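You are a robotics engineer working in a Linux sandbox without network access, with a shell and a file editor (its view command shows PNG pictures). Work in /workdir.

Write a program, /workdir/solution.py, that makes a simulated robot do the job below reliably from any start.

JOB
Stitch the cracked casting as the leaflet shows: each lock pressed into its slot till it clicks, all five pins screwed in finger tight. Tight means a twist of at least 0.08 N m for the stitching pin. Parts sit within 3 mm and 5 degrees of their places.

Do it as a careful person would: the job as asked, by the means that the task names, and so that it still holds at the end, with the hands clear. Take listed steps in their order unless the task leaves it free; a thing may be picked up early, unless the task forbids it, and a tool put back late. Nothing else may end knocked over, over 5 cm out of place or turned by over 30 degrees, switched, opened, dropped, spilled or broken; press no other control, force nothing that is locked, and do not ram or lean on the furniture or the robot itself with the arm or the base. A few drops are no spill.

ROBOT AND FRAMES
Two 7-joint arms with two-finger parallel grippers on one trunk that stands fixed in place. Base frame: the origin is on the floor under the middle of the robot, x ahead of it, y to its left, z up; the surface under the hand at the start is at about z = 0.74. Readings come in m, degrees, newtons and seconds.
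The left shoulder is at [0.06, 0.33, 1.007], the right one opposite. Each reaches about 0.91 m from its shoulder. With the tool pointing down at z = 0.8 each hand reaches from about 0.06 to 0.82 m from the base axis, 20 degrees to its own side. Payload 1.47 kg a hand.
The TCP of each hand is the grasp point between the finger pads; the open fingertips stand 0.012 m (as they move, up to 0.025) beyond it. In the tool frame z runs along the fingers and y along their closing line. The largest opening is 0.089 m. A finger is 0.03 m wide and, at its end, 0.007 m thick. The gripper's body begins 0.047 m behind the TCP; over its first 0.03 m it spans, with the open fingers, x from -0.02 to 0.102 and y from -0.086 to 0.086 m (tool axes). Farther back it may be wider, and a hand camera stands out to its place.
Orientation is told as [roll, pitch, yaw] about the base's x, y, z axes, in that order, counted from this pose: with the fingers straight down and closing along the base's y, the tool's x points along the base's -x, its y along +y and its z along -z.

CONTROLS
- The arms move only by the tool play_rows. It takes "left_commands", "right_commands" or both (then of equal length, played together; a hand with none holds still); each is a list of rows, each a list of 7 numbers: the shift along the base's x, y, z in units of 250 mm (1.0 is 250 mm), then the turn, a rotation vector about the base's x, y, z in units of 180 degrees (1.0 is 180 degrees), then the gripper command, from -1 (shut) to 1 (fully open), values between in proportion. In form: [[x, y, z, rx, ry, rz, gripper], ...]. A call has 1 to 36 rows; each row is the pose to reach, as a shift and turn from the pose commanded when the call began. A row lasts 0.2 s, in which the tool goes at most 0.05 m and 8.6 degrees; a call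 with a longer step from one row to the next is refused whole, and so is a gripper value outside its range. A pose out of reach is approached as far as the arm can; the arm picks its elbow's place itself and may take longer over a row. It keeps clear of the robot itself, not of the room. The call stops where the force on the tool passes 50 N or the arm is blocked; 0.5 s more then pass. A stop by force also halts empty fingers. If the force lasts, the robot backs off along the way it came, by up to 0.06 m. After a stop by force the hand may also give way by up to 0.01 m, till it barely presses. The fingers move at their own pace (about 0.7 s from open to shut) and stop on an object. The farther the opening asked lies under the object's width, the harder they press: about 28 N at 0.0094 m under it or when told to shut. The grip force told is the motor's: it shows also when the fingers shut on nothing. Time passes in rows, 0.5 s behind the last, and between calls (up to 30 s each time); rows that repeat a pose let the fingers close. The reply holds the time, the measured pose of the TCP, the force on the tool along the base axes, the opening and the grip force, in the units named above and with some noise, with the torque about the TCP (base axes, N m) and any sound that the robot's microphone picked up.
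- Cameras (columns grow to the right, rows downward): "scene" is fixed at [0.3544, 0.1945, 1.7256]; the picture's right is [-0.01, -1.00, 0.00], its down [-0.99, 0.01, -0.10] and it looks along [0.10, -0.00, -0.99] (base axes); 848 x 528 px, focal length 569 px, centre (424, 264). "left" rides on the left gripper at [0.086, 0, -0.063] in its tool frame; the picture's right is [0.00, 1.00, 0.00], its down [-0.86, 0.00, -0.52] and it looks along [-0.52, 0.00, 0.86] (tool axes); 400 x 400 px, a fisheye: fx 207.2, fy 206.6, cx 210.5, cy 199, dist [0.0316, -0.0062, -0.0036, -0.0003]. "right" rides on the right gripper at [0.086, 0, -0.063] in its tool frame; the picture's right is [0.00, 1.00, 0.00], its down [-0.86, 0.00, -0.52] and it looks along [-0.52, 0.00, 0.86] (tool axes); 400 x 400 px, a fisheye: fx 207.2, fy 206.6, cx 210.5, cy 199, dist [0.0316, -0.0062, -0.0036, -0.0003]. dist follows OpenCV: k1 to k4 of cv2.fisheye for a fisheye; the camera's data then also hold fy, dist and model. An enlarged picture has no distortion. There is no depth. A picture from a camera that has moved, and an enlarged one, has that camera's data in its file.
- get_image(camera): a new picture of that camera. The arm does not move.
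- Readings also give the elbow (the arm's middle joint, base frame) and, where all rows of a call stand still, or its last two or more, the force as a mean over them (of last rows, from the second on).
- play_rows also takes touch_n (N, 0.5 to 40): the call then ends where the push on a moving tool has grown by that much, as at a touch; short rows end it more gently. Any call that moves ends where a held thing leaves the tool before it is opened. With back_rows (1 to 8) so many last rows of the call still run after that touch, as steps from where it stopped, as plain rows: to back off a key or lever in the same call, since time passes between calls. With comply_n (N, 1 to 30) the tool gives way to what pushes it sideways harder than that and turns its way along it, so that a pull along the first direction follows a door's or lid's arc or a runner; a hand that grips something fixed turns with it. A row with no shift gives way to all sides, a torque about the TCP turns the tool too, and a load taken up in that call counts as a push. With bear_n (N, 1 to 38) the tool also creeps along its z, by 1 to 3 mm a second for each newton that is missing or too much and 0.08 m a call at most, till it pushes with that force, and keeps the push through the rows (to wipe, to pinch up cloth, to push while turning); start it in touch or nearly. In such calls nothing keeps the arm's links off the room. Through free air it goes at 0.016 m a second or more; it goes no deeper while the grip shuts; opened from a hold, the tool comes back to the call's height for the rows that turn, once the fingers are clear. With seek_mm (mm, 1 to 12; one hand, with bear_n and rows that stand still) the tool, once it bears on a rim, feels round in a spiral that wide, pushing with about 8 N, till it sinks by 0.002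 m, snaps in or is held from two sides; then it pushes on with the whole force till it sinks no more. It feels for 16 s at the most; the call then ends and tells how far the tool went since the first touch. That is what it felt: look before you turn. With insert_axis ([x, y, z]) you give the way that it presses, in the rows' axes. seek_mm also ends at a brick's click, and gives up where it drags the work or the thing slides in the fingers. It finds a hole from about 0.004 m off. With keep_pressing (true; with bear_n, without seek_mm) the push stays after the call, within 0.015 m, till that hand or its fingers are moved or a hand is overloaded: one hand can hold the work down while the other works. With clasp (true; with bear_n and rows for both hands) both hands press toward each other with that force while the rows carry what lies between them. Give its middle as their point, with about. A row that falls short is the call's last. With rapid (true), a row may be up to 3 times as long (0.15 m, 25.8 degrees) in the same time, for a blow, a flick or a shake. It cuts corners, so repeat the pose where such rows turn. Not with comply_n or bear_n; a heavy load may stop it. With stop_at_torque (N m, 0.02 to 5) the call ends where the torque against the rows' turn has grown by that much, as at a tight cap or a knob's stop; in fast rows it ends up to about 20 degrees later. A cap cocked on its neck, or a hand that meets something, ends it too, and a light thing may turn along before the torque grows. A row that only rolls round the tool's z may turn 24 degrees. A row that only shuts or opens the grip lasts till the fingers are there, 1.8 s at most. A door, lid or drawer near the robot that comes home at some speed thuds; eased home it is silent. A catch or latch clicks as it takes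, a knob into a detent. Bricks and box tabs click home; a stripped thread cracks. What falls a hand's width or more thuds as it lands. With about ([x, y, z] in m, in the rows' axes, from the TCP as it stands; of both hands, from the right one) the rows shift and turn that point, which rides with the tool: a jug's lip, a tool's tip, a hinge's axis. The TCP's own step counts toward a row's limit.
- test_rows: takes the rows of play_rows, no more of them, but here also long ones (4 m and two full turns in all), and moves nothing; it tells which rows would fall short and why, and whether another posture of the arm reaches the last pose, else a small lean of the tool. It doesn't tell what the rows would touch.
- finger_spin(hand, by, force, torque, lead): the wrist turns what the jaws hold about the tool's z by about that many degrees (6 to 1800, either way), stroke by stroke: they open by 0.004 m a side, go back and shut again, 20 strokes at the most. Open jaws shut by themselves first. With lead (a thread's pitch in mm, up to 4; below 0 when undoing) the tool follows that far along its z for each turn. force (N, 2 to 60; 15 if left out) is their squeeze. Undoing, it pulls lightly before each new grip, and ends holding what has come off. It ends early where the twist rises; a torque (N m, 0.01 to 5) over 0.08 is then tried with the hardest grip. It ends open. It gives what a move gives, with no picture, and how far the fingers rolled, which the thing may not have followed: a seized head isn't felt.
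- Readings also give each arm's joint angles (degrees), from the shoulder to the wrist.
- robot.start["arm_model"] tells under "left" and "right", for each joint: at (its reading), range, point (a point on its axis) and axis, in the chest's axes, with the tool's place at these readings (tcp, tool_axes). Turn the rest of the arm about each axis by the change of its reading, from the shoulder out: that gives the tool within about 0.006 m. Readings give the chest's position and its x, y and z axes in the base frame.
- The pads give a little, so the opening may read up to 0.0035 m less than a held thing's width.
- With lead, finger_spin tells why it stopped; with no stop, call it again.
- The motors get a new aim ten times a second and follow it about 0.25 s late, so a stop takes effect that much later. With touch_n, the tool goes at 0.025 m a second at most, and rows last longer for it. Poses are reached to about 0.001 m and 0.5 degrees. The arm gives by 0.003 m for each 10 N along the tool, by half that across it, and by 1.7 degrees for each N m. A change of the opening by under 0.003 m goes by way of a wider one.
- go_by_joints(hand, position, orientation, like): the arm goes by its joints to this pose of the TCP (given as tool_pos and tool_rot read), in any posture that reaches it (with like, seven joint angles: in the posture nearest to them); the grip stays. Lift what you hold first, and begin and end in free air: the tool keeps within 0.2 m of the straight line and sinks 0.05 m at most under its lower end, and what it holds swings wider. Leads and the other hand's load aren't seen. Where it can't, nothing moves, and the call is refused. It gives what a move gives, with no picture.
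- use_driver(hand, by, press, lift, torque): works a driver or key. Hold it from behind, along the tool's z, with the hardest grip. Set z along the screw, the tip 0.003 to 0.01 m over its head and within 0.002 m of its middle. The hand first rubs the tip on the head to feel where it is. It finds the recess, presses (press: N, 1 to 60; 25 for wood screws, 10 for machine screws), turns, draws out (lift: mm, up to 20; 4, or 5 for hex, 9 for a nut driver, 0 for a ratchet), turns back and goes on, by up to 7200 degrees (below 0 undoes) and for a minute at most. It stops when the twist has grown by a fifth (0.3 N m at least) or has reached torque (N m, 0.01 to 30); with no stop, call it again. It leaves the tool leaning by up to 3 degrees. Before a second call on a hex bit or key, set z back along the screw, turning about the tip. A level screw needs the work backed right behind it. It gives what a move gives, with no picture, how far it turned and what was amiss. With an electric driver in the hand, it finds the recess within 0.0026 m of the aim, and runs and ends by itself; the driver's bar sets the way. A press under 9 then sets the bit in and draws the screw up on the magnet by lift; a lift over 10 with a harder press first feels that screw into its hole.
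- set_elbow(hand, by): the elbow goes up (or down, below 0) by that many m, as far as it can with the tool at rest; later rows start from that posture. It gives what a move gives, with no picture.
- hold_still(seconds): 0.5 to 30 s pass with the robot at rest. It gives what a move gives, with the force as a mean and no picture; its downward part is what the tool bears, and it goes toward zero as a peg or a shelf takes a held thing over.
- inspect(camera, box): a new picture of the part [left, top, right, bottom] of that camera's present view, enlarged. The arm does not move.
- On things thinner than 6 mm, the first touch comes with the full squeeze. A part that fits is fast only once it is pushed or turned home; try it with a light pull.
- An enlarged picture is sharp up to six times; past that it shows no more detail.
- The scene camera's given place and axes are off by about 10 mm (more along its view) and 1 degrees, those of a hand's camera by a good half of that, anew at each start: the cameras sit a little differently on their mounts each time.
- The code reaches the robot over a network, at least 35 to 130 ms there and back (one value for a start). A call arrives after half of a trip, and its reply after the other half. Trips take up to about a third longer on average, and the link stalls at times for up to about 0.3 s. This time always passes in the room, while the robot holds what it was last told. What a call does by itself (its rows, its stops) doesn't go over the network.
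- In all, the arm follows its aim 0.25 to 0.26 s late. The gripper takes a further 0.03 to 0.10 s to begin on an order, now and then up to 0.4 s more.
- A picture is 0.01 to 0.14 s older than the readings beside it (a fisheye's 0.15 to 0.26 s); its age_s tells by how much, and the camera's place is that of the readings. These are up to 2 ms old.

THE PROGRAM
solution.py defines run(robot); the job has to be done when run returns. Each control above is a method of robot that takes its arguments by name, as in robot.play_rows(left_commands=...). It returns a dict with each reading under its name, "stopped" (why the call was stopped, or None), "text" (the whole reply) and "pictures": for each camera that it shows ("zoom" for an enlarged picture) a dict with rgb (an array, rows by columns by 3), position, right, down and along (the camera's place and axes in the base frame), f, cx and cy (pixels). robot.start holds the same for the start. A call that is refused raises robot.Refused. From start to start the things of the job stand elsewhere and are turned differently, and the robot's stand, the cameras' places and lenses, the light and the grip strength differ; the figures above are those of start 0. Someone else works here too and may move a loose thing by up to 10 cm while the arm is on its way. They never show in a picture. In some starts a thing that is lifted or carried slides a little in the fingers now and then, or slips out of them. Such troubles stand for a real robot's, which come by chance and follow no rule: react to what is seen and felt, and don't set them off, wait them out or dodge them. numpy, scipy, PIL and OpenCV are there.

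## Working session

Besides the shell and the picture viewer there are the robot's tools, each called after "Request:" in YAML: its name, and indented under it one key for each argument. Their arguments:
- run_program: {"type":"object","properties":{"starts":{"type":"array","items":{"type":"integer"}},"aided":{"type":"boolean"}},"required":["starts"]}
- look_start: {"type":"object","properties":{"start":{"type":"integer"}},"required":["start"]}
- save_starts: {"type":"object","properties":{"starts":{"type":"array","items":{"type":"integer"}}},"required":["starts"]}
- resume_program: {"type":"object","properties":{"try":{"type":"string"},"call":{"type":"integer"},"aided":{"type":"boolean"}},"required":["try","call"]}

Start 0 reads:
t: 0.0
left_tool_pos: [0.4524, 0.4566, 1.0923]
left_tool_rot: [0.0, 0.0, 0.0]
left_wrist_force: [0.6, -0.1, 0.8]
left_moment: [-0.01, 0.0, -0.01]
left_grip_width: 0.0888
left_finger_force: 0.1
left_joint angles: [-54.7, -15.3, 31.4, 109.6, 8.0, 83.5, 155.0]
left_elbow: [0.0631, 0.2827, 1.3017]
right_tool_pos: [0.4627, 0.0016, 1.0295]
right_tool_rot: [0.0, 0.0, 0.0]
right_wrist_force: [0.1, -0.4, -0.8]
right_moment: [-0.01, -0.01, -0.01]
right_grip_width: 0.089
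right_finger_force: 0.2
right_joint angles: [29.3, 8.6, 11.1, 96.5, -1.7, 75.1, -139.3]
right_elbow: [0.14, -0.2749, 1.2899]
chest position: [0.0001, -0.0001, 1.007]
chest axes: [[1.0, 0.0, 0.0], [0.0, 1.0, 0.0], [0.0, 0.0, 1.0]]
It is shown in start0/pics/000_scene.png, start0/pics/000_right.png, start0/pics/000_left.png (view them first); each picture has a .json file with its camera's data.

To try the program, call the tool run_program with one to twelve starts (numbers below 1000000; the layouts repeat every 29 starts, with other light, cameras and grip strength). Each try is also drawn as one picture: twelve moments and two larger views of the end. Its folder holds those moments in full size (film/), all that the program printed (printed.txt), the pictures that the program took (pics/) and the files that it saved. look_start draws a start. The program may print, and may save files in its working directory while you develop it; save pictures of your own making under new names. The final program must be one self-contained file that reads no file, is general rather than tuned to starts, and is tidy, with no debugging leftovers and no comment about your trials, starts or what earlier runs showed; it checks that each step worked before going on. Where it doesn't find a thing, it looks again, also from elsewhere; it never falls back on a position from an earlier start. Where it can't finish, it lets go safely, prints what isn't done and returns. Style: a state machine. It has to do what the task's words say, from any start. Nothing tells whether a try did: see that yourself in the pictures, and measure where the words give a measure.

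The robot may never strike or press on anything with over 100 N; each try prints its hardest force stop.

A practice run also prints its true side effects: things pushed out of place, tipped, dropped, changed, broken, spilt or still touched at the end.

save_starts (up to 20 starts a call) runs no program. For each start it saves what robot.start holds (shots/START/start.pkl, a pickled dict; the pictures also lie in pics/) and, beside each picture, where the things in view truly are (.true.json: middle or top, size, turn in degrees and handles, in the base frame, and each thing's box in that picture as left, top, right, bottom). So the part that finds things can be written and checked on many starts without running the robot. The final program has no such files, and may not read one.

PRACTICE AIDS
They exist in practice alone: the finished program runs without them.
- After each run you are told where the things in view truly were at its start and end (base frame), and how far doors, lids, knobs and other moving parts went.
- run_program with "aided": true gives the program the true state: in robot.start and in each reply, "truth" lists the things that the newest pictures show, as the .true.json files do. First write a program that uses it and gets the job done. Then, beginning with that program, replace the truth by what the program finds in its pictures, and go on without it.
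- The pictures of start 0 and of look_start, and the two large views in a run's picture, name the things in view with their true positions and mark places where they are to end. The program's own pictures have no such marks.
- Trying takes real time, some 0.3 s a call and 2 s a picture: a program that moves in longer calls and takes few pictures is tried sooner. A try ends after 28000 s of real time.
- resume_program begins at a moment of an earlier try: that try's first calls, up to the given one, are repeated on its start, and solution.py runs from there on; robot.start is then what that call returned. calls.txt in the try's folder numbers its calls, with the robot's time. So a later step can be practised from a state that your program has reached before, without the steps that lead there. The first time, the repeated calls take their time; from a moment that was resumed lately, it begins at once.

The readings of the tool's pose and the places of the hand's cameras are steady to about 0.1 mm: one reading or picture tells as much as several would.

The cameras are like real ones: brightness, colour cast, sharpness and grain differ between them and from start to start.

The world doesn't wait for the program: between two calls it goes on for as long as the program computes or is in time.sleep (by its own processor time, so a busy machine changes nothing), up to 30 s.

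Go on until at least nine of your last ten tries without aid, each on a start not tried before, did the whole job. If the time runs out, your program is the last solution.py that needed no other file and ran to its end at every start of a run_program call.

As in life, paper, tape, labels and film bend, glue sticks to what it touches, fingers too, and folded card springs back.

```bash
cd /workdir; ls -laR . | head -50; for f in start0/pics/*.json; do echo $f; cat $f; echo; done; nproc; python3 -V
```

```text
.:
total 16
drwxr-xr-x  4 agent agent 4096 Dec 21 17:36 .
drwxr-xr-x 22 root  root  4096 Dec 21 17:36 ..
drwxr-xr-x  2 agent agent 4096 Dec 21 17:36 pics
drwxr-xr-x  3 agent agent 4096 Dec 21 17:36 start0

./pics:
total 8
drwxr-xr-x 2 agent agent 4096 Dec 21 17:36 .
drwxr-xr-x 4 agent agent 4096 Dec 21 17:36 ..

./start0:
total 12
drwxr-xr-x 3 agent agent 4096 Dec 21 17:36 .
drwxr-xr-x 4 agent agent 4096 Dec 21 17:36 ..
drwxr-xr-x 2 agent agent 4096 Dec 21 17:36 pics

./start0/pics:
total 984
drwxr-xr-x 2 agent agent   4096 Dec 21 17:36 .
drwxr-xr-x 3 agent agent   4096 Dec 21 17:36 ..
-rw-r--r-- 1 agent agent    270 Jan  1  1970 000_left.json
-rw-r--r-- 1 agent agent 230628 Jan  1  1970 000_left.png
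-rw-r--r-- 1 agent agent    274 Jan  1  1970 000_right.json
-rw-r--r-- 1 agent agent 221384 Jan  1  1970 000_right.png
-rw-r--r-- 1 agent agent    196 Jan  1  1970 000_scene.json
-rw-r--r-- 1 agent agent 527243 Jan  1  1970 000_scene.png
start0/pics/000_left.json
{"position": [0.3668, 0.4564, 1.1557], "right": [-0.0002, 1.0, 0.0015], "down": [0.856, -0.0006, 0.517], "along": [0.517, 0.0014, -0.856], "f": 207.2, "cx": 210.5, "cy": 199.0, "fy": 206.6, "dist": [0.0316, -0.0062, -0.0036, -0.0003], "model": "fisheye", "age_s": 0.227}
start0/pics/000_right.json
{"position": [0.3765, 0.0011, 1.0916], "right": [-0.0003, 1.0, 0.0013], "down": [0.8562, -0.0005, 0.5168], "along": [0.5168, 0.0012, -0.8562], "f": 207.2, "cx": 210.5, "cy": 199.0, "fy": 206.6, "dist": [0.0316, -0.0062, -0.0036, -0.0003], "model": "fisheye", "age_s": 0.219}
start0/pics/000_scene.json
{"position": [0.3544, 0.1945, 1.7256], "right": [-0.0087, -1.0, 0.0], "down": [-0.9945, 0.0086, -0.1046], "along": [0.1046, -0.0009, -0.9945], "f": 569.1, "cx": 424.0, "cy": 264.0, "age_s": 0.044}
2
Python 3.13.15
```

View /workdir/start0/pics/000_scene.png

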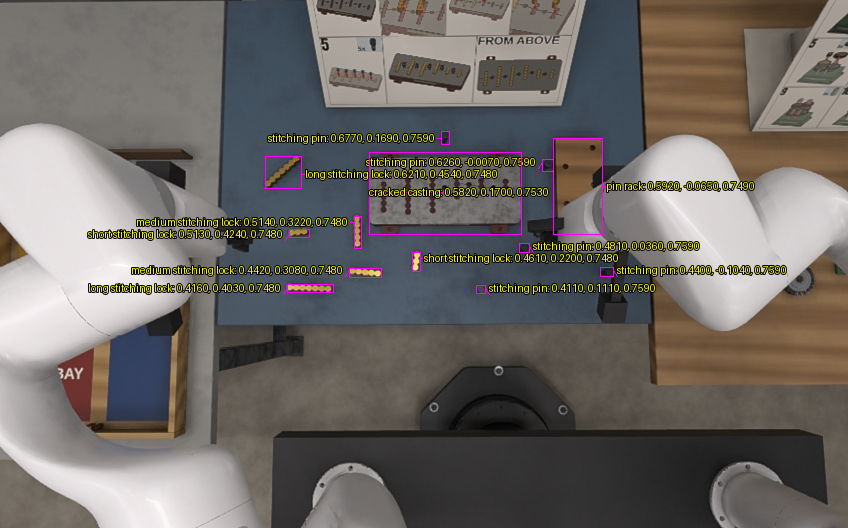

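View /workdir/start0/pics/000_right.png

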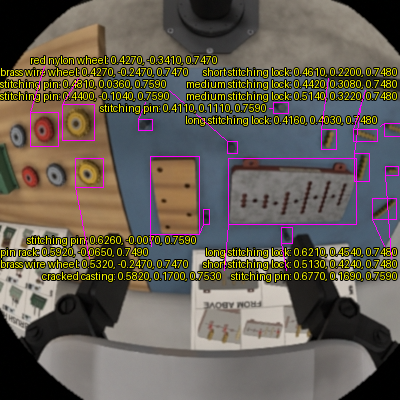

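View /workdir/start0/pics/000_left.png

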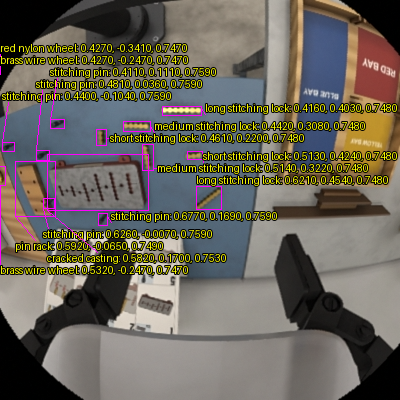

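Request:
save_starts:
  starts: [0,1,2,3,4,5,6,7,8,9,10,11,12,13,14,15,16,17,18,19]

```text
shots/0: start.pkl, pics/000_scene.true.json, pics/000_right.true.json, pics/000_left.true.json
shots/1: start.pkl, pics/000_scene.true.json, pics/000_right.true.json, pics/000_left.true.json
shots/2: start.pkl, pics/000_scene.true.json, pics/000_right.true.json, pics/000_left.true.json
shots/3: start.pkl, pics/000_scene.true.json, pics/000_right.true.json, pics/000_left.true.json
shots/4: start.pkl, pics/000_scene.true.json, pics/000_right.true.json, pics/000_left.true.json
shots/5: start.pkl, pics/000_scene.true.json, pics/000_right.true.json, pics/000_left.true.json
shots/6: start.pkl, pics/000_scene.true.json, pics/000_right.true.json, pics/000_left.true.json
shots/7: start.pkl, pics/000_scene.true.json, pics/000_right.true.json, pics/000_left.true.json
shots/8: start.pkl, pics/000_scene.true.json, pics/000_right.true.json, pics/000_left.true.json
shots/9: start.pkl, pics/000_scene.true.json, pics/000_right.true.json, pics/000_left.true.json
shots/10: start.pkl, pics/000_scene.true.json, pics/000_right.true.json, pics/000_left.true.json
shots/11: start.pkl, pics/000_scene.true.json, pics/000_right.true.json, pics/000_left.true.json
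shots/12: start.pkl, pics/000_scene.true.json, pics/000_right.true.json, pics/000_left.true.json
shots/13: start.pkl, pics/000_scene.true.json, pics/000_right.true.json, pics/000_left.true.json
shots/14: start.pkl, pics/000_scene.true.json, pics/000_right.true.json, pics/000_left.true.json
shots/15: start.pkl, pics/000_scene.true.json, pics/000_right.true.json, pics/000_left.true.json
shots/16: start.pkl, pics/000_scene.true.json, pics/000_right.true.json, pics/000_left.true.json
shots/17: start.pkl, pics/000_scene.true.json, pics/000_right.true.json, pics/000_left.true.json
shots/18: start.pkl, pics/000_scene.true.json, pics/000_right.true.json, pics/000_left.true.json
shots/19: start.pkl, pics/000_scene.true.json, pics/000_right.true.json, pics/000_left.true.json
```

```bash
cd /workdir; ls -la shots/0 shots/0/pics; cat shots/0/pics/000_scene.true.json; python3 -c "
import pickle
d=pickle.load(open('shots/0/start.pkl','rb'))
for k,v in d.items():
    if k=='pictures':
        for c,p in v.items():
            print(c,{a:(b.shape if hasattr(b,'shape') and a=='rgb' else b) for a,b in p.items()})
    else: print(k,repr(v))
"
```

```text
shots/0:
total 2268
drwxr-xr-x  3 agent agent    4096 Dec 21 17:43 .
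drwxr-xr-x 22 agent agent    4096 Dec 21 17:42 ..
drwxr-xr-x  2 agent agent    4096 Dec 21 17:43 pics
-rw-r--r--  1 agent agent 2308074 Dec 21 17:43 start.pkl

shots/0/pics:
total 956
drwxr-xr-x 2 agent agent   4096 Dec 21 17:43 .
drwxr-xr-x 3 agent agent   4096 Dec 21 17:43 ..
-rw-r--r-- 1 agent agent    270 Jan  1  1970 000_left.json
-rw-r--r-- 1 agent agent 206448 Jan  1  1970 000_left.png
-rw-r--r-- 1 agent agent   2832 Jan  1  1970 000_left.true.json
-rw-r--r-- 1 agent agent    274 Jan  1  1970 000_right.json
-rw-r--r-- 1 agent agent 201148 Jan  1  1970 000_right.png
-rw-r--r-- 1 agent agent   2845 Jan  1  1970 000_right.true.json
-rw-r--r-- 1 agent agent    196 Jan  1  1970 000_scene.json
-rw-r--r-- 1 agent agent 529326 Jan  1  1970 000_scene.png
-rw-r--r-- 1 agent agent   2763 Jan  1  1970 000_scene.true.json
{"time_s": 0.0, "things": [{"name": "medium stitching lock", "centre": [0.514, 0.322, 0.748], "size": [0.01, 0.054, 0.016], "yaw": -88.0, "tilt": 0, "foot_top_z": [0.74, 0.756], "box": [354, 216, 361, 248]}, {"name": "long stitching lock", "centre": [0.621, 0.454, 0.748], "size": [0.01, 0.076, 0.016], "yaw": 42.0, "tilt": 0, "foot_top_z": [0.74, 0.756], "box": [265, 156, 301, 188]}, {"name": "long stitching lock", "centre": [0.416, 0.403, 0.748], "size": [0.01, 0.076, 0.016], "yaw": 177.0, "tilt": 0, "foot_top_z": [0.74, 0.756], "box": [287, 284, 333, 292]}, {"name": "medium stitching lock", "centre": [0.442, 0.308, 0.748], "size": [0.01, 0.054, 0.016], "yaw": 174.0, "tilt": 0, "foot_top_z": [0.74, 0.756], "box": [349, 268, 381, 277]}, {"name": "short stitching lock", "centre": [0.461, 0.22, 0.748], "size": [0.01, 0.032, 0.016], "yaw": 82.0, "tilt": 0, "foot_top_z": [0.74, 0.756], "box": [412, 252, 420, 271]}, {"name": "short stitching lock", "centre": [0.513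, 0.424, 0.748], "size": [0.01, 0.032, 0.016], "yaw": -175.0, "tilt": 0, "foot_top_z": [0.74, 0.756], "box": [289, 229, 309, 237]}, {"name": "stitching pin", "centre": [0.626, -0.007, 0.759], "size": [0.013, 0.015, 0.039], "yaw": -161.0, "tilt": 0, "foot_top_z": [0.74, 0.779], "box": [542, 159, 553, 171]}, {"name": "stitching pin", "centre": [0.44, -0.104, 0.759], "size": [0.013, 0.015, 0.039], "yaw": 104.0, "tilt": 0, "foot_top_z": [0.74, 0.779], "box": [600, 267, 613, 276]}, {"name": "stitching pin", "centre": [0.481, 0.036, 0.759], "size": [0.013, 0.015, 0.039], "yaw": -62.0, "tilt": 0, "foot_top_z": [0.74, 0.779], "box": [519, 243, 529, 252]}, {"name": "stitching pin", "centre": [0.677, 0.169, 0.759], "size": [0.013, 0.015, 0.039], "yaw": 10.0, "tilt": 0, "foot_top_z": [0.74, 0.779], "box": [441, 131, 449, 144]}, {"name": "stitching pin", "centre": [0.411, 0.111, 0.759], "size": [0.013, 0.015, 0.039], "yaw": 9.0, "tilt": 0, "foot_top_z": [0.74, 0.779], "box": [476, 285, 485, 293]}, {"name": "pin rack", "centre": [0.592, -0.065, 0.749], "size": [0.08, 0.168, 0.018], "yaw": -90.0, "tilt": 0, "foot_top_z": [0.74, 0.758], "box": [553, 138, 602, 234]}, {"name": "cracked casting", "centre": [0.582, 0.17, 0.753], "size": [0.26, 0.144, 0.026], "yaw": -90.0, "tilt": 0, "foot_top_z": [0.74, 0.766], "box": [369, 152, 521, 234]}, {"name": "brass wire wheel", "centre": [0.427, -0.247, 0.747], "size": [0.057, 0.058, 0.014], "yaw": -56.0, "tilt": 0, "foot_top_z": [0.74, 0.754]}, {"name": "brass wire wheel", "centre": [0.532, -0.247, 0.747], "size": [0.057, 0.058, 0.014], "yaw": -39.0, "tilt": 0, "foot_top_z": [0.74, 0.754]}, {"name": "red nylon wheel", "centre": [0.427, -0.341, 0.747], "size": [0.057, 0.058, 0.014], "yaw": -22.0, "tilt": 0, "foot_top_z": [0.74, 0.754]}]}stopped None
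text 't: 0.0\nleft_tool_pos: [0.4524, 0.4566, 1.0923]\nleft_tool_rot: [0.0, 0.0, 0.0]\nleft_wrist_force: [0.6, -0.1, 0.8]\nleft_moment: [-0.01, 0.0, -0.01]\nleft_grip_width: 0.0888\nleft_finger_force: 0.1\nleft_joint angles: [-54.7, -15.3, 31.4, 109.6, 8.0, 83.5, 155.0]\nleft_elbow: [0.0631, 0.2827, 1.3017]\nright_tool_pos: [0.4627, 0.0016, 1.0295]\nright_tool_rot: [0.0, 0.0, 0.0]\nright_wrist_force: [0.1, -0.4, -0.8]\nright_moment: [-0.01, -0.01, -0.01]\nright_grip_width: 0.089\nright_finger_force: 0.2\nright_joint angles: [29.3, 8.6, 11.1, 96.5, -1.7, 75.1, -139.3]\nright_elbow: [0.14, -0.2749, 1.2899]\nchest position: [0.0001, -0.0001, 1.007]\nchest axes: [[1.0, 0.0, 0.0], [0.0, 1.0, 0.0], [0.0, 0.0, 1.0]]'
t 0.0
left_tool_pos [0.4524, 0.4566, 1.0923]
left_tool_rot [0.0, 0.0, 0.0]
left_wrist_force [0.6, -0.1, 0.8]
left_moment [-0.01, 0.0, -0.01]
left_grip_width 0.0888
left_finger_force 0.1
left_joint angles [-54.7, -15.3, 31.4, 109.6, 8.0, 83.5, 155.0]
left_elbow [0.0631, 0.2827, 1.3017]
right_tool_pos [0.4627, 0.0016, 1.0295]
right_tool_rot [0.0, 0.0, 0.0]
right_wrist_force [0.1, -0.4, -0.8]
right_moment [-0.01, -0.01, -0.01]
right_grip_width 0.089
right_finger_force 0.2
right_joint angles [29.3, 8.6, 11.1, 96.5, -1.7, 75.1, -139.3]
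right_elbow [0.14, -0.2749, 1.2899]
chest position [0.0001, -0.0001, 1.007]
chest axes [[1.0, 0.0, 0.0], [0.0, 1.0, 0.0], [0.0, 0.0, 1.0]]
scene {'position': array([0.3544, 0.1945, 1.7256]), 'right': array([-0.0087, -1.    ,  0.    ]), 'down': array([-0.9945,  0.0086, -0.1046]), 'along': array([ 1.046e-01, -9.000e-04, -9.945e-01]), 'f': 569.1, 'cx': 424.0, 'cy': 264.0, 'age_s': 0.044, 'rgb': (528, 848, 3)}
right {'position': array([0.3765, 0.0011, 1.0916]), 'right': array([-3.0e-04,  1.0e+00,  1.3e-03]), 'down': array([ 8.562e-01, -5.000e-04,  5.168e-01]), 'along': array([ 0.5168,  0.0012, -0.8562]), 'f': 207.2, 'cx': 210.5, 'cy': 199.0, 'fy': 206.6, 'dist': array([ 0.0316, -0.0062, -0.0036, -0.0003]), 'model': 'fisheye', 'age_s': 0.219, 'rgb': (400, 400, 3)}
left {'position': array([0.3668, 0.4564, 1.1557]), 'right': array([-2.0e-04,  1.0e+00,  1.5e-03]), 'down': array([ 8.56e-01, -6.00e-04,  5.17e-01]), 'along': array([ 0.517 ,  0.0014, -0.856 ]), 'f': 207.2, 'cx': 210.5, 'cy': 199.0, 'fy': 206.6, 'dist': array([ 0.0316, -0.0062, -0.0036, -0.0003]), 'model': 'fisheye', 'age_s': 0.227, 'rgb': (400, 400, 3)}
arm_model {'left': {'at': [-54.66, -15.28, 31.45, 109.63, 7.95, 83.55, 154.99], 'range': [[-175.0, 175.0], [-116.0, 118.0], [-175.0, 175.0], [-3.0, 181.0], [-175.0, 175.0], [-95.0, 178.0], [-175.0, 175.0]], 'point': [[0.06, 0.33, 0.0], [0.06, 0.33, 0.0], [0.0153, 0.267, 0.2826], [0.0627, 0.2864, 0.2944], [0.3834, 0.4243, 0.3323], [0.3834, 0.4243, 0.3323], [0.4523, 0.4565, 0.2353]], 'axis': [[0.0, 0.0, -1.0], [-0.8158, 0.5784, 0.0], [0.1525, 0.215, -0.9646], [-0.4049, 0.904, 0.1375], [-0.9004, -0.4204, 0.1123], [-0.423, 0.9061, 0.0], [-0.0001, -0.0001, 1.0]], 'slides': [False, False, False, False, False, False, False], 'tcp': [0.4523, 0.4565, 0.0855], 'tool_axes': [[-1.0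, -0.0002, -0.0001], [-0.0002, 1.0, 0.0001], [0.0001, 0.0001, -1.0]]}, 'right': {'at': [29.26, 8.55, 11.11, 96.46, -1.7, 75.15, -139.32], 'range': [[-175.0, 175.0], [-116.0, 118.0], [-175.0, 175.0], [-3.0, 181.0], [-175.0, 175.0], [-95.0, 178.0], [-175.0, 175.0]], 'point': [[0.06, -0.33, 0.0], [0.06, -0.33, 0.0], [0.098, -0.3087, 0.2897], [0.1375, -0.275, 0.2821], [0.4052, -0.048, 0.2692], [0.4052, -0.048, 0.2692], [0.4628, 0.0016, 0.1722]], 'axis': [[0.0, 0.0, 1.0], [-0.4887, 0.8724, 0.0], [0.1298, 0.0727, 0.9889], [-0.6458, 0.763, 0.0287], [0.733, 0.63, -0.2563], [-0.6518, 0.7584, 0.0], [0.0001, 0.0, -1.0]], 'slides': [False, False, False, False, False, False, False], 'tcp': [0.4628, 0.0016, 0.0224], 'tool_axes': [[-1.0, -0.0001, -0.0001], [-0.0001, 1.0, 0.0], [0.0001, 0.0, -1.0]]}}
```

Request:
save_starts:
  starts: [20,21,22,23,24,25,26,27,28]

```text
shots/20: start.pkl, pics/000_scene.true.json, pics/000_right.true.json, pics/000_left.true.json
shots/21: start.pkl, pics/000_scene.true.json, pics/000_right.true.json, pics/000_left.true.json
shots/22: start.pkl, pics/000_scene.true.json, pics/000_right.true.json, pics/000_left.true.json
shots/23: start.pkl, pics/000_scene.true.json, pics/000_right.true.json, pics/000_left.true.json
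shots/24: start.pkl, pics/000_scene.true.json, pics/000_right.true.json, pics/000_left.true.json
shots/25: start.pkl, pics/000_scene.true.json, pics/000_right.true.json, pics/000_left.true.json
shots/26: start.pkl, pics/000_scene.true.json, pics/000_right.true.json, pics/000_left.true.json
shots/27: start.pkl, pics/000_scene.true.json, pics/000_right.true.json, pics/000_left.true.json
shots/28: start.pkl, pics/000_scene.true.json, pics/000_right.true.json, pics/000_left.true.json
```

```bash
cd /workdir; mkdir -p v; python3 -c "
from PIL import Image, ImageDraw
for k in range(5):
    W=Image.new('RGB',(848*2,528*3))
    for j in range(6):
        s=k*6+j
        if s>28: break
        im=Image.open(f'shots/{s}/pics/000_scene.png').convert('RGB')
        ImageDraw.Draw(im).text((5,5),str(s),fill=(255,255,0))
        W.paste(im,((j%2)*848,(j//2)*528))
    W.save(f'v/all{k}.png')
"
python3 -c "
import json
for s in range(29):
    d={}
    for c in ['scene','left','right']:
        for t in json.load(open(f'/workdir/shots/{s}/pics/000_{c}.true.json'))['things']:
            d[(t['name'],tuple(t['centre']))]=t
    print('---',s)
    for k,t in sorted(d.items()):
        if 'stitch' in t['name'] or 'rack' in t['name'] or 'casting' in t['name']:
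            print('  ',t['name'][:12],t['centre'],t['size'],t['yaw'],t['tilt'])
" | head -120
```

```text
--- 0
   cracked cast [0.582, 0.17, 0.753] [0.26, 0.144, 0.026] -90.0 0
   long stitchi [0.416, 0.403, 0.748] [0.01, 0.076, 0.016] 177.0 0
   long stitchi [0.621, 0.454, 0.748] [0.01, 0.076, 0.016] 42.0 0
   medium stitc [0.442, 0.308, 0.748] [0.01, 0.054, 0.016] 174.0 0
   medium stitc [0.514, 0.322, 0.748] [0.01, 0.054, 0.016] -88.0 0
   pin rack [0.592, -0.065, 0.749] [0.08, 0.168, 0.018] -90.0 0
   short stitch [0.461, 0.22, 0.748] [0.01, 0.032, 0.016] 82.0 0
   short stitch [0.513, 0.424, 0.748] [0.01, 0.032, 0.016] -175.0 0
   stitching pi [0.411, 0.111, 0.759] [0.013, 0.015, 0.039] 9.0 0
   stitching pi [0.44, -0.104, 0.759] [0.013, 0.015, 0.039] 104.0 0
   stitching pi [0.481, 0.036, 0.759] [0.013, 0.015, 0.039] -62.0 0
   stitching pi [0.626, -0.007, 0.759] [0.013, 0.015, 0.039] -161.0 0
   stitching pi [0.677, 0.169, 0.759] [0.013, 0.015, 0.039] 10.0 0
--- 1
   cracked cast [0.632, 0.22, 0.753] [0.26, 0.144, 0.026] -90.0 0
   long stitchi [0.61, 0.409, 0.748] [0.01, 0.076, 0.016] 37.0 0
   long stitchi [0.764, 0.345, 0.748] [0.01, 0.076, 0.016] -173.0 0
   medium stitc [0.592, 0.492, 0.748] [0.01, 0.054, 0.016] 84.0 0
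   medium stitc [0.659, 0.564, 0.748] [0.01, 0.054, 0.016] -76.0 0
   pin rack [0.642, -0.015, 0.749] [0.08, 0.168, 0.018] -90.0 0
   short stitch [0.475, 0.318, 0.748] [0.01, 0.032, 0.016] 113.0 0
   short stitch [0.519, 0.373, 0.748] [0.01, 0.032, 0.016] -81.0 0
   stitching pi [0.51, -0.055, 0.759] [0.013, 0.015, 0.039] -27.0 0
   stitching pi [0.523, 0.245, 0.759] [0.013, 0.015, 0.039] 68.0 0
   stitching pi [0.527, 0.135, 0.759] [0.013, 0.015, 0.039] 99.0 0
   stitching pi [0.749, 0.113, 0.759] [0.013, 0.015, 0.039] 156.0 0
   stitching pi [0.765, -0.059, 0.759] [0.013, 0.015, 0.039] -83.0 0
--- 2
   cracked cast [0.582, 0.22, 0.753] [0.26, 0.144, 0.026] -90.0 0
   long stitchi [0.513, 0.447, 0.748] [0.01, 0.076, 0.016] -172.0 0
   long stitchi [0.662, 0.55, 0.748] [0.01, 0.076, 0.016] -33.0 0
   medium stitc [0.469, 0.206, 0.748] [0.01, 0.054, 0.016] -155.0 0
   medium stitc [0.791, 0.47, 0.748] [0.01, 0.054, 0.016] -121.0 0
   pin rack [0.513, 0.014, 0.749] [0.08, 0.168, 0.018] -102.0 0
   short stitch [0.626, 0.388, 0.748] [0.01, 0.032, 0.016] 49.0 0
   short stitch [0.668, 0.468, 0.748] [0.01, 0.032, 0.016] -31.0 0
   stitching pi [0.393, 0.185, 0.759] [0.013, 0.015, 0.039] 39.0 0
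   stitching pi [0.425, 0.284, 0.759] [0.013, 0.015, 0.039] 36.0 0
   stitching pi [0.518, -0.033, 0.759] [0.013, 0.015, 0.039] 49.0 0
   stitching pi [0.68, 0.254, 0.759] [0.013, 0.015, 0.039] -14.0 0
   stitching pi [0.783, -0.105, 0.759] [0.013, 0.015, 0.039] 138.0 0
--- 3
   cracked cast [0.632, 0.07, 0.753] [0.26, 0.144, 0.026] -90.0 0
   long stitchi [0.466, 0.095, 0.748] [0.01, 0.076, 0.016] 139.0 0
   long stitchi [0.726, 0.305, 0.748] [0.01, 0.076, 0.016] -47.0 0
   medium stitc [0.475, 0.275, 0.748] [0.01, 0.054, 0.016] 74.0 0
   medium stitc [0.525, 0.029, 0.748] [0.01, 0.054, 0.016] 170.0 0
   pin rack [0.642, -0.165, 0.749] [0.08, 0.168, 0.018] -90.0 0
   short stitch [0.445, 0.39, 0.748] [0.01, 0.032, 0.016] 11.0 0
   short stitch [0.631, 0.354, 0.748] [0.01, 0.032, 0.016] -1.0 0
   stitching pi [0.442, -0.244, 0.759] [0.013, 0.015, 0.039] 45.0 0
   stitching pi [0.514, -0.026, 0.759] [0.013, 0.015, 0.039] -59.0 0
   stitching pi [0.554, -0.24, 0.759] [0.013, 0.015, 0.039] 51.0 0
   stitching pi [0.735, 0.128, 0.759] [0.013, 0.015, 0.039] -129.0 0
   stitching pi [0.792, -0.221, 0.759] [0.013, 0.015, 0.039] -50.0 0
--- 4
   cracked cast [0.532, 0.12, 0.753] [0.26, 0.144, 0.026] -90.0 0
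   long stitchi [0.483, 0.423, 0.748] [0.01, 0.076, 0.016] -167.0 0
   long stitchi [0.619, 0.305, 0.748] [0.01, 0.076, 0.016] -97.0 0
   medium stitc [0.584, 0.362, 0.748] [0.01, 0.054, 0.016] -80.0 0
   medium stitc [0.717, 0.4, 0.748] [0.01, 0.054, 0.016] 133.0 0
   pin rack [0.542, -0.115, 0.749] [0.08, 0.168, 0.018] -90.0 0
   short stitch [0.373, 0.128, 0.748] [0.01, 0.032, 0.016] 124.0 0
   short stitch [0.51, 0.298, 0.748] [0.01, 0.032, 0.016] -38.0 0
   stitching pi [0.364, 0.22, 0.759] [0.013, 0.015, 0.039] 163.0 0
   stitching pi [0.379, -0.156, 0.759] [0.013, 0.015, 0.039] 93.0 0
   stitching pi [0.598, -0.043, 0.759] [0.013, 0.015, 0.039] -170.0 0
   stitching pi [0.638, 0.165, 0.759] [0.013, 0.015, 0.039] 91.0 0
   stitching pi [0.653, 0.004, 0.759] [0.013, 0.015, 0.039] 135.0 0
--- 5
   long stitchi [0.623, 0.272, 0.748] [0.01, 0.076, 0.016] -81.0 0
   long stitchi [0.71, 0.315, 0.748] [0.01, 0.076, 0.016] 152.0 0
   medium stitc [0.475, 0.387, 0.748] [0.01, 0.054, 0.016] -48.0 0
   medium stitc [0.569, 0.311, 0.748] [0.01, 0.054, 0.016] -105.0 0
   short stitch [0.475, 0.249, 0.748] [0.01, 0.032, 0.016] 178.0 0
   short stitch [0.6, 0.374, 0.748] [0.01, 0.032, 0.016] -22.0 0
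   stitching pi [0.474, -0.107, 0.759] [0.013, 0.015, 0.039] -74.0 0
   stitching pi [0.53, -0.174, 0.759] [0.013, 0.015, 0.039] 2.0 0
   stitching pi [0.759, -0.176, 0.759] [0.013, 0.015, 0.039] -2.0 0
   stitching pi [0.763, -0.143, 0.759] [0.013, 0.015, 0.039] 144.0 0
   stitching pi [0.812, -0.245, 0.759] [0.013, 0.015, 0.039] 156.0 0
--- 6
   cracked cast [0.582, 0.12, 0.753] [0.26, 0.144, 0.026] -90.0 0
   long stitchi [0.427, 0.061, 0.748] [0.01, 0.076, 0.016] 158.0 0
   long stitchi [0.556, 0.355, 0.748] [0.01, 0.076, 0.016] 34.0 0
   medium stitc [0.539, 0.438, 0.748] [0.01, 0.054, 0.016] 155.0 0
   medium stitc [0.668, 0.464, 0.748] [0.01, 0.054, 0.016] 54.0 0
   pin rack [0.592, -0.115, 0.749] [0.08, 0.168, 0.018] -90.0 0
   short stitch [0.448, 0.16, 0.748] [0.01, 0.032, 0.016] -128.0 0
   short stitch [0.672, 0.305, 0.748] [0.01, 0.032, 0.016] -178.0 0
   stitching pi [0.393, -0.095, 0.759] [0.013, 0.015, 0.039] 92.0 0
   stitching pi [0.542, -0.205, 0.759] [0.013, 0.015, 0.039] -76.0 0
   stitching pi [0.609, -0.206, 0.759] [0.013, 0.015, 0.039] 45.0 0
   stitching pi [0.704, -0.062, 0.759] [0.013, 0.015, 0.039] 79.0 0
   stitching pi [0.771, -0.173, 0.759] [0.013, 0.015, 0.039] 156.0 0
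--- 7
   cracked cast [0.532, 0.17, 0.753] [0.26, 0.144, 0.026] -90.0 0
   long stitchi [0.396, 0.4, 0.748] [0.01, 0.076, 0.016] 78.0 0
   long stitchi [0.5, 0.424, 0.748] [0.01, 0.076, 0.016] 162.0 0
   medium stitc [0.415, 0.263, 0.748] [0.01, 0.054, 0.016] 50.0 0
   medium stitc [0.581, 0.435, 0.748] [0.01, 0.054, 0.016] 53.0 0
   pin rack [0.542, -0.065, 0.749] [0.08, 0.168, 0.018] -90.0 0
   short stitch [0.44, 0.482, 0.748] [0.01, 0.032, 0.016] -104.0 0
   short stitch [0.509, 0.35, 0.748] [0.01, 0.032, 0.016] 105.0 0
   stitching pi [0.414, -0.061, 0.759] [0.013, 0.015, 0.039] -38.0 0
   stitching pi [0.424, -0.137, 0.759] [0.013, 0.015, 0.039] 176.0 0
   stitching pi [0.514, -0.157, 0.759] [0.013, 0.015, 0.039] -74.0 0
   stitching pi [0.662, -0.134, 0.759] [0.013, 0.015, 0.039] -161.0 0
   stitching pi [0.714, -0.081, 0.759] [0.013, 0.015, 0.039] 111.0 0
--- 8
   cracked cast [0.582, 0.17, 0.753] [0.26, 0.144, 0.026] -90.0 0
   long stitchi [0.416, 0.416, 0.748] [0.01, 0.076, 0.016] -15.0 0
   long stitchi [0.638, 0.495, 0.748] [0.01, 0.076, 0.016] 96.0 0
   medium stitc [0.457, 0.139, 0.748] [0.01, 0.054, 0.016] 51.0 0
   medium stitc [0.463, 0.251, 0.748] [0.01, 0.054, 0.016] 47.0 0
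   pin rack [0.592, -0.065, 0.749] [0.08, 0.168, 0.018] -90.0 0
   short stitch [0.568, 0.335, 0.748] [0.01, 0.032, 0.016] -74.0 0
   short stitch [0.624, 0.366, 0.748] [0.01, 0.032, 0.016] -168.0 0
   stitching pi [0.382, -0.002, 0.759] [0.013, 0.015, 0.039] -3.0 0Traceback (most recent call last):
  File "<string>", line 11, in <module>
    print('  ',t['name'][:12],t['centre'],t['size'],t['yaw'],t['tilt'])
    ~~~~~^^^^^^^^^^^^^^^^^^^^^^^^^^^^^^^^^^^^^^^^^^^^^^^^^^^^^^^^^^^^^^
BrokenPipeError: [Errno 32] Broken pipe
```

View /workdir/v/all0.png

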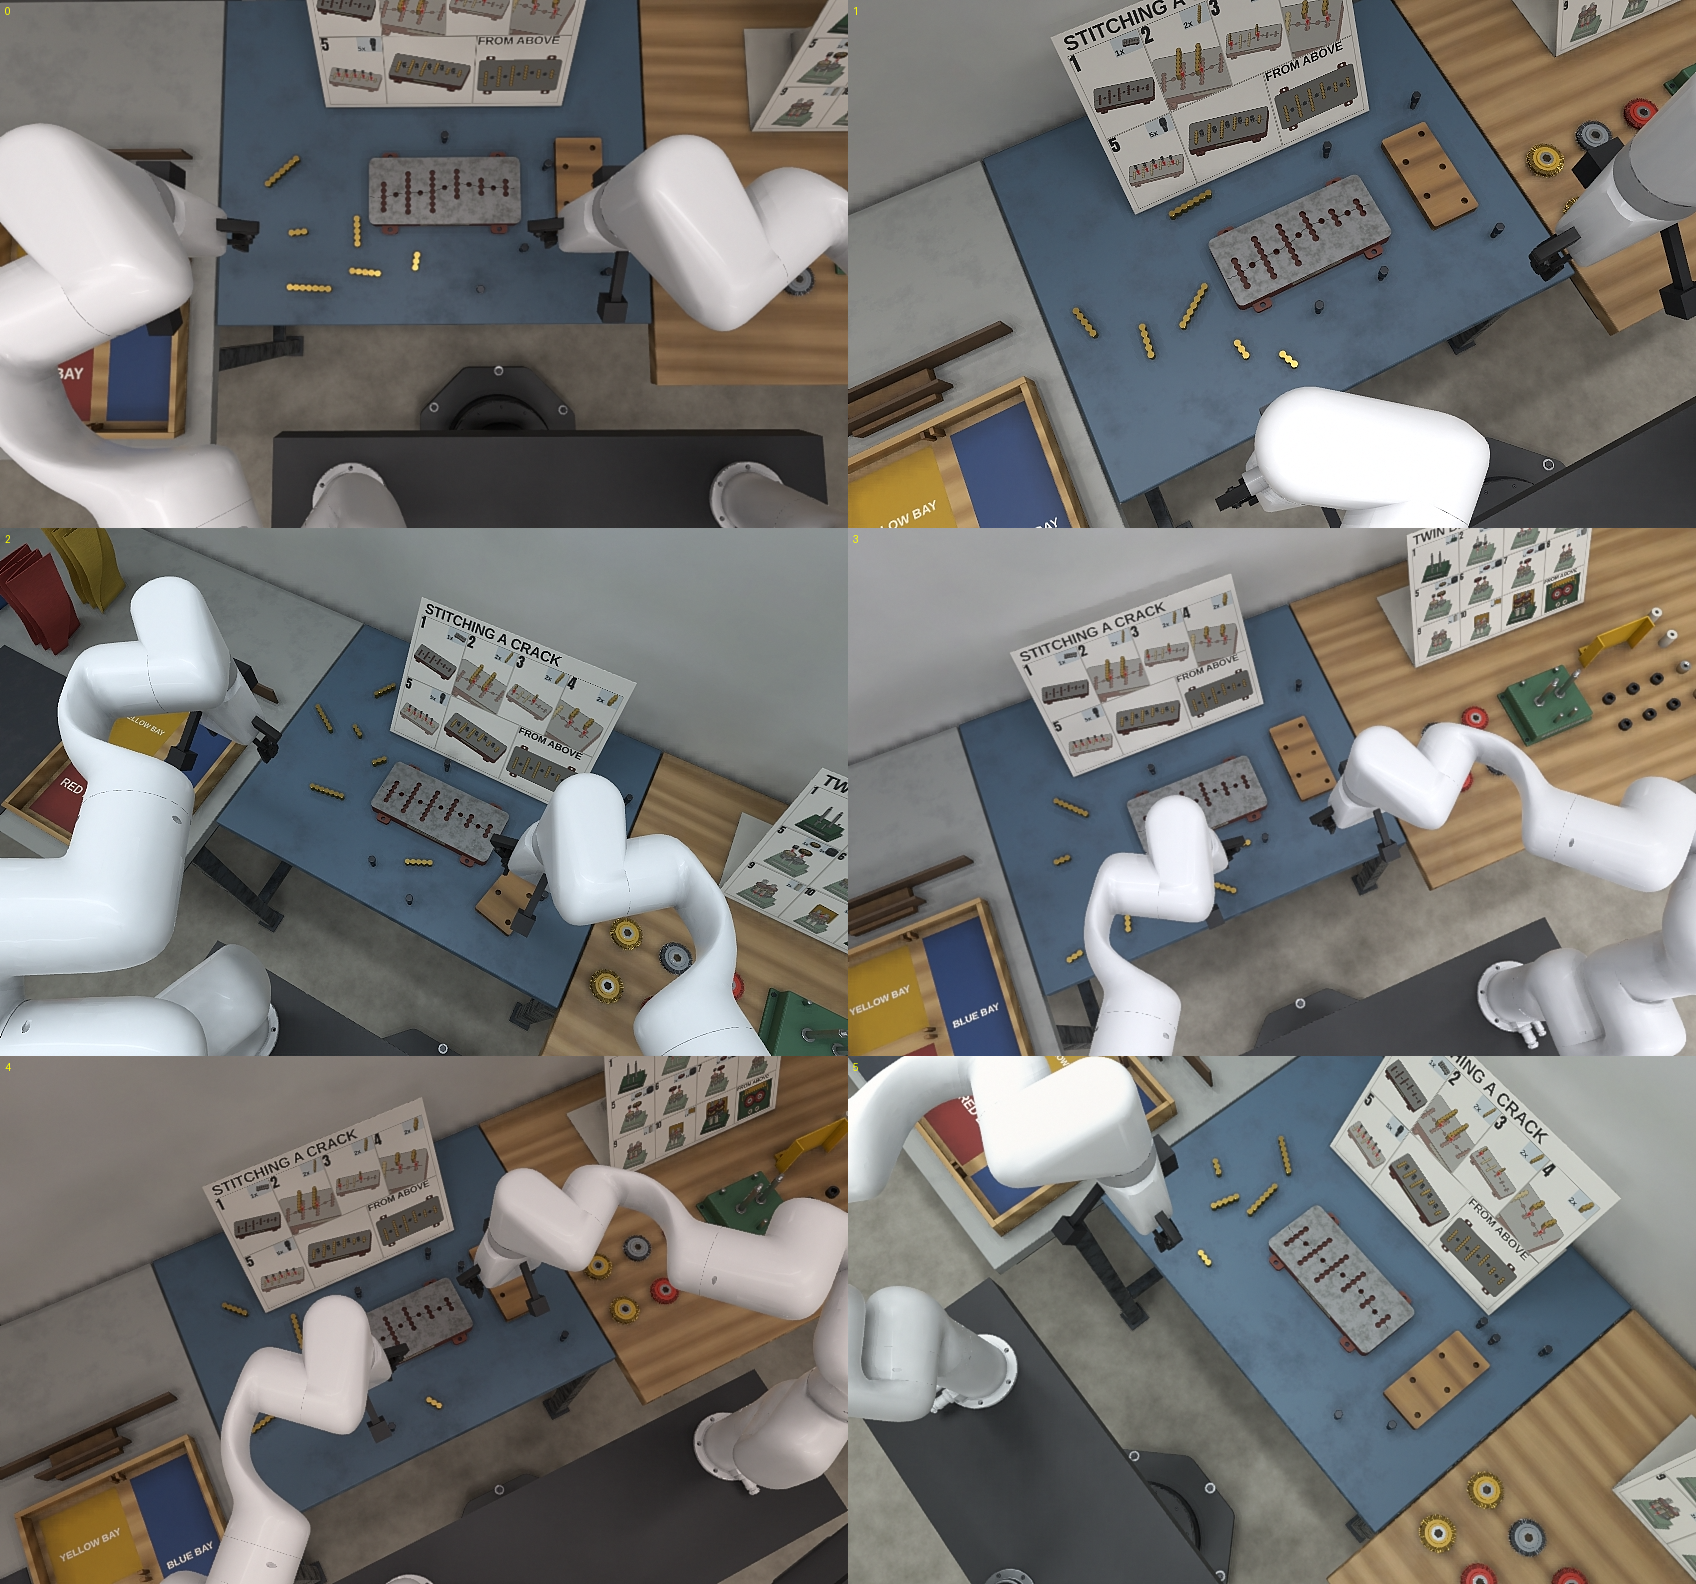

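View /workdir/v/all1.png

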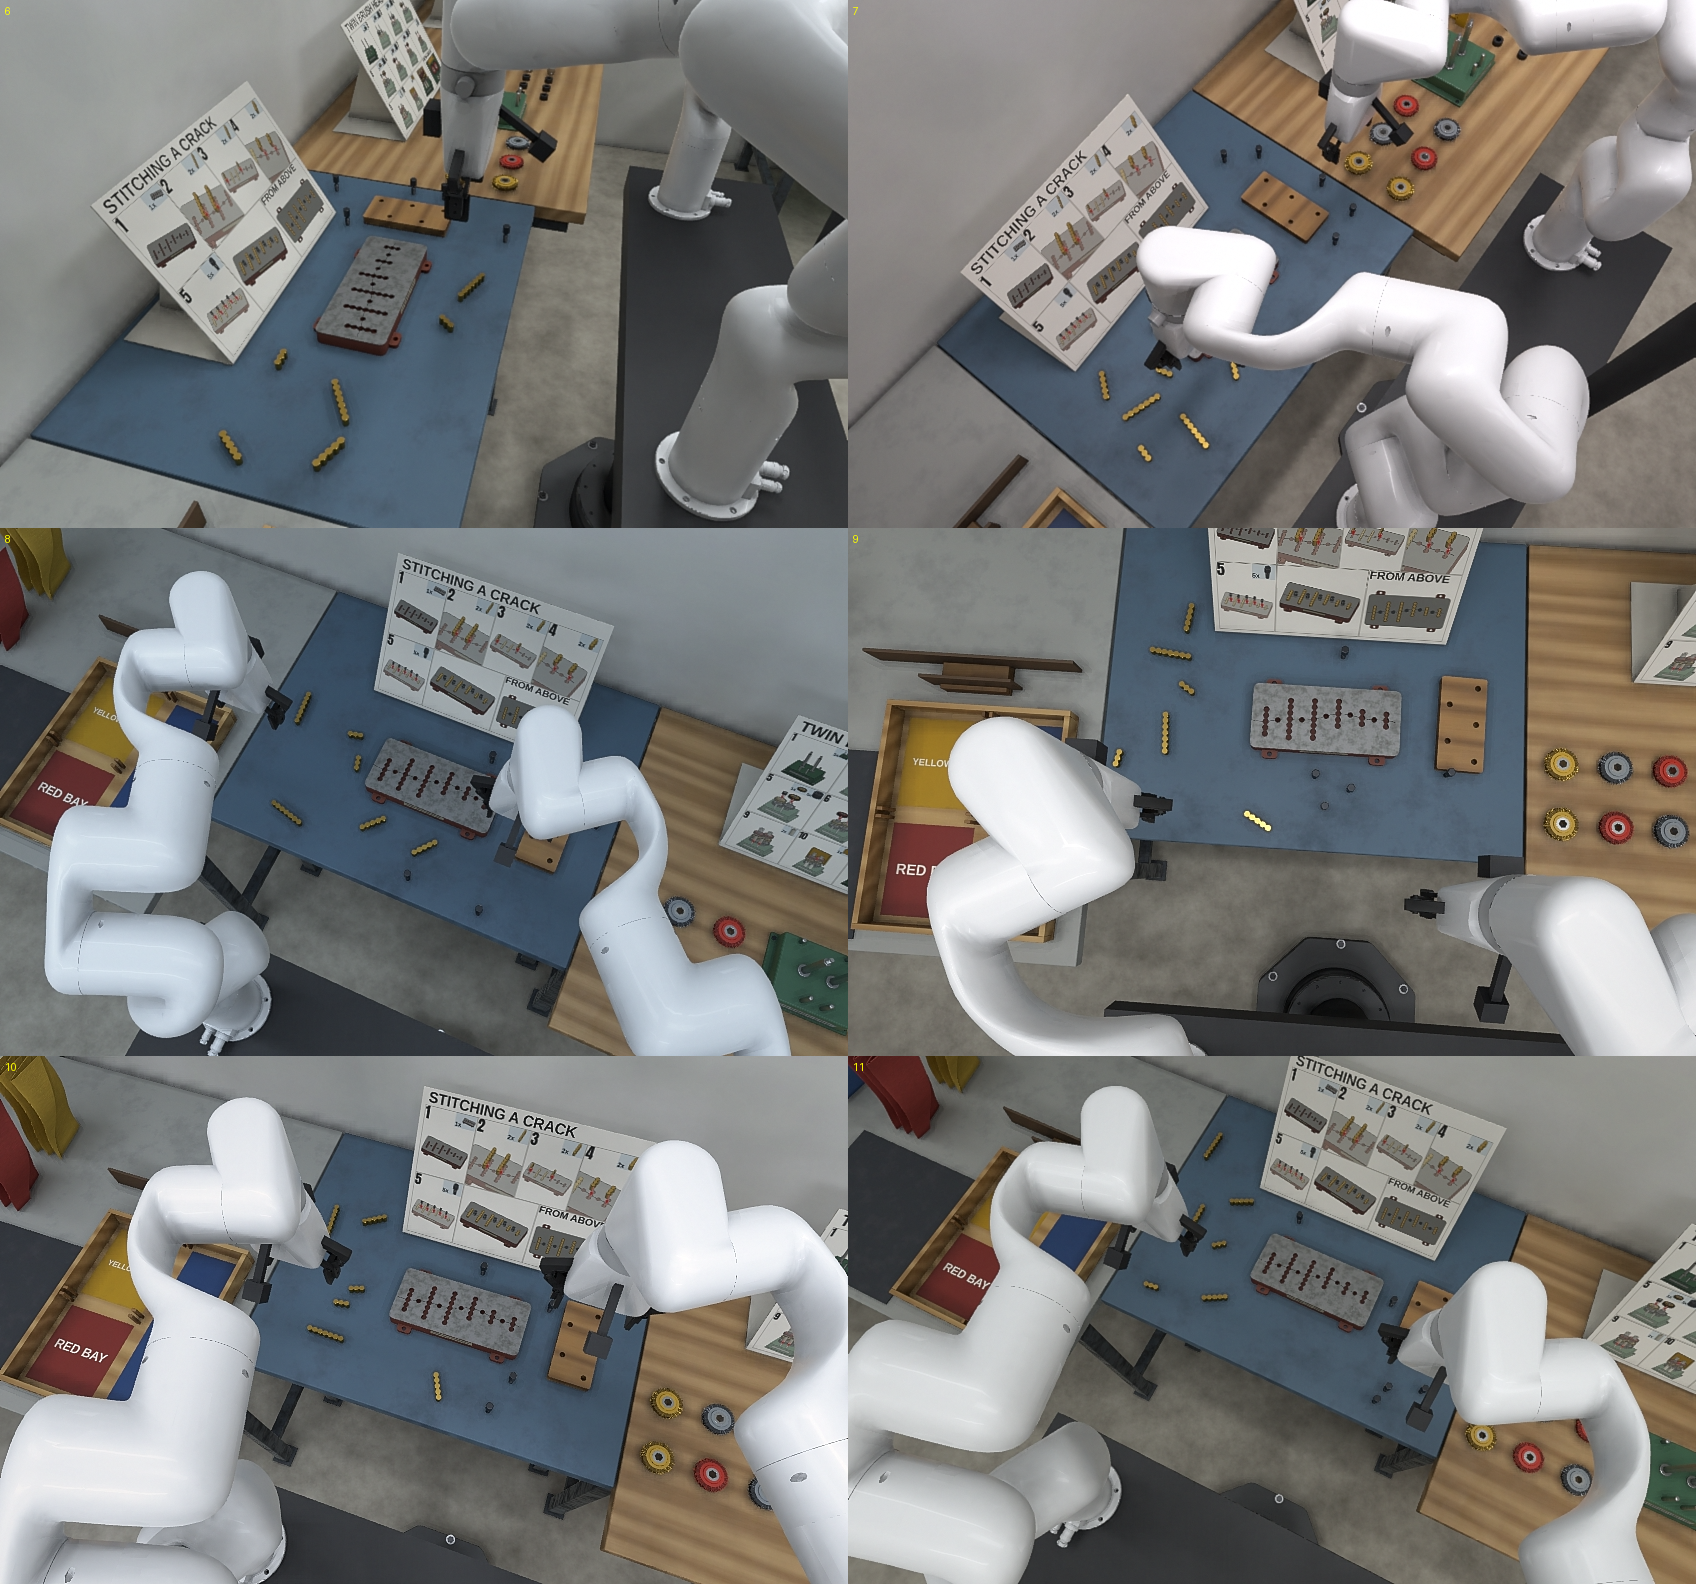

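```bash
cd /workdir; python3 -c "
import json,pickle,numpy as np
for s in range(29):
    d={}
    for c in ['scene','left','right']:
        for t in json.load(open(f'/workdir/shots/{s}/pics/000_{c}.true.json'))['things']:
            d[(t['name'],tuple(t['centre']))]=t
    st=pickle.load(open(f'shots/{s}/start.pkl','rb'))
    T=list(d.values())
    cs=[t for t in T if 'casting' in t['name']]; rk=[t for t in T if 'rack' in t['name']]
    L=np.array([t['centre'] for t in T if 'stitching lock' in t['name']]); P=np.array([t['centre'] for t in T if 'stitching pin' in t['name']])
    print(s,'cast',[(t['centre'],t['yaw']) for t in cs],'rack',[(t['centre'][:2],t['yaw']) for t in rk],'L',len(L),L.min(0),L.max(0),'P',len(P),P.min(0),P.max(0), set(t['tilt'] for t in T if 'stitch' in t['name']))
    print('     ',st['left_tool_pos'],st['left_tool_rot'],st['right_tool_pos'],st['right_tool_rot'],st['chest position'],st['scene']['position'],st['scene']['f'], st['left']['f'],st['right']['f'])
"
```

```text
0 cast [([0.582, 0.17, 0.753], -90.0)] rack [([0.592, -0.065], -90.0), ([0.582, 0.17], -90.0)] L 6 [0.416 0.22  0.748] [0.621 0.454 0.748] P 5 [ 0.411 -0.104  0.759] [0.677 0.169 0.759] {0}Traceback (most recent call last):
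  File "<string>", line 13, in <module>
    print('     ',st['left_tool_pos'],st['left_tool_rot'],st['right_tool_pos'],st['right_tool_rot'],st['chest position'],st['scene']['position'],st['scene']['f'], st['left']['f'],st['right']['f'])
                                                                                                                         ~~^^^^^^^^^
KeyError: 'scene'
```

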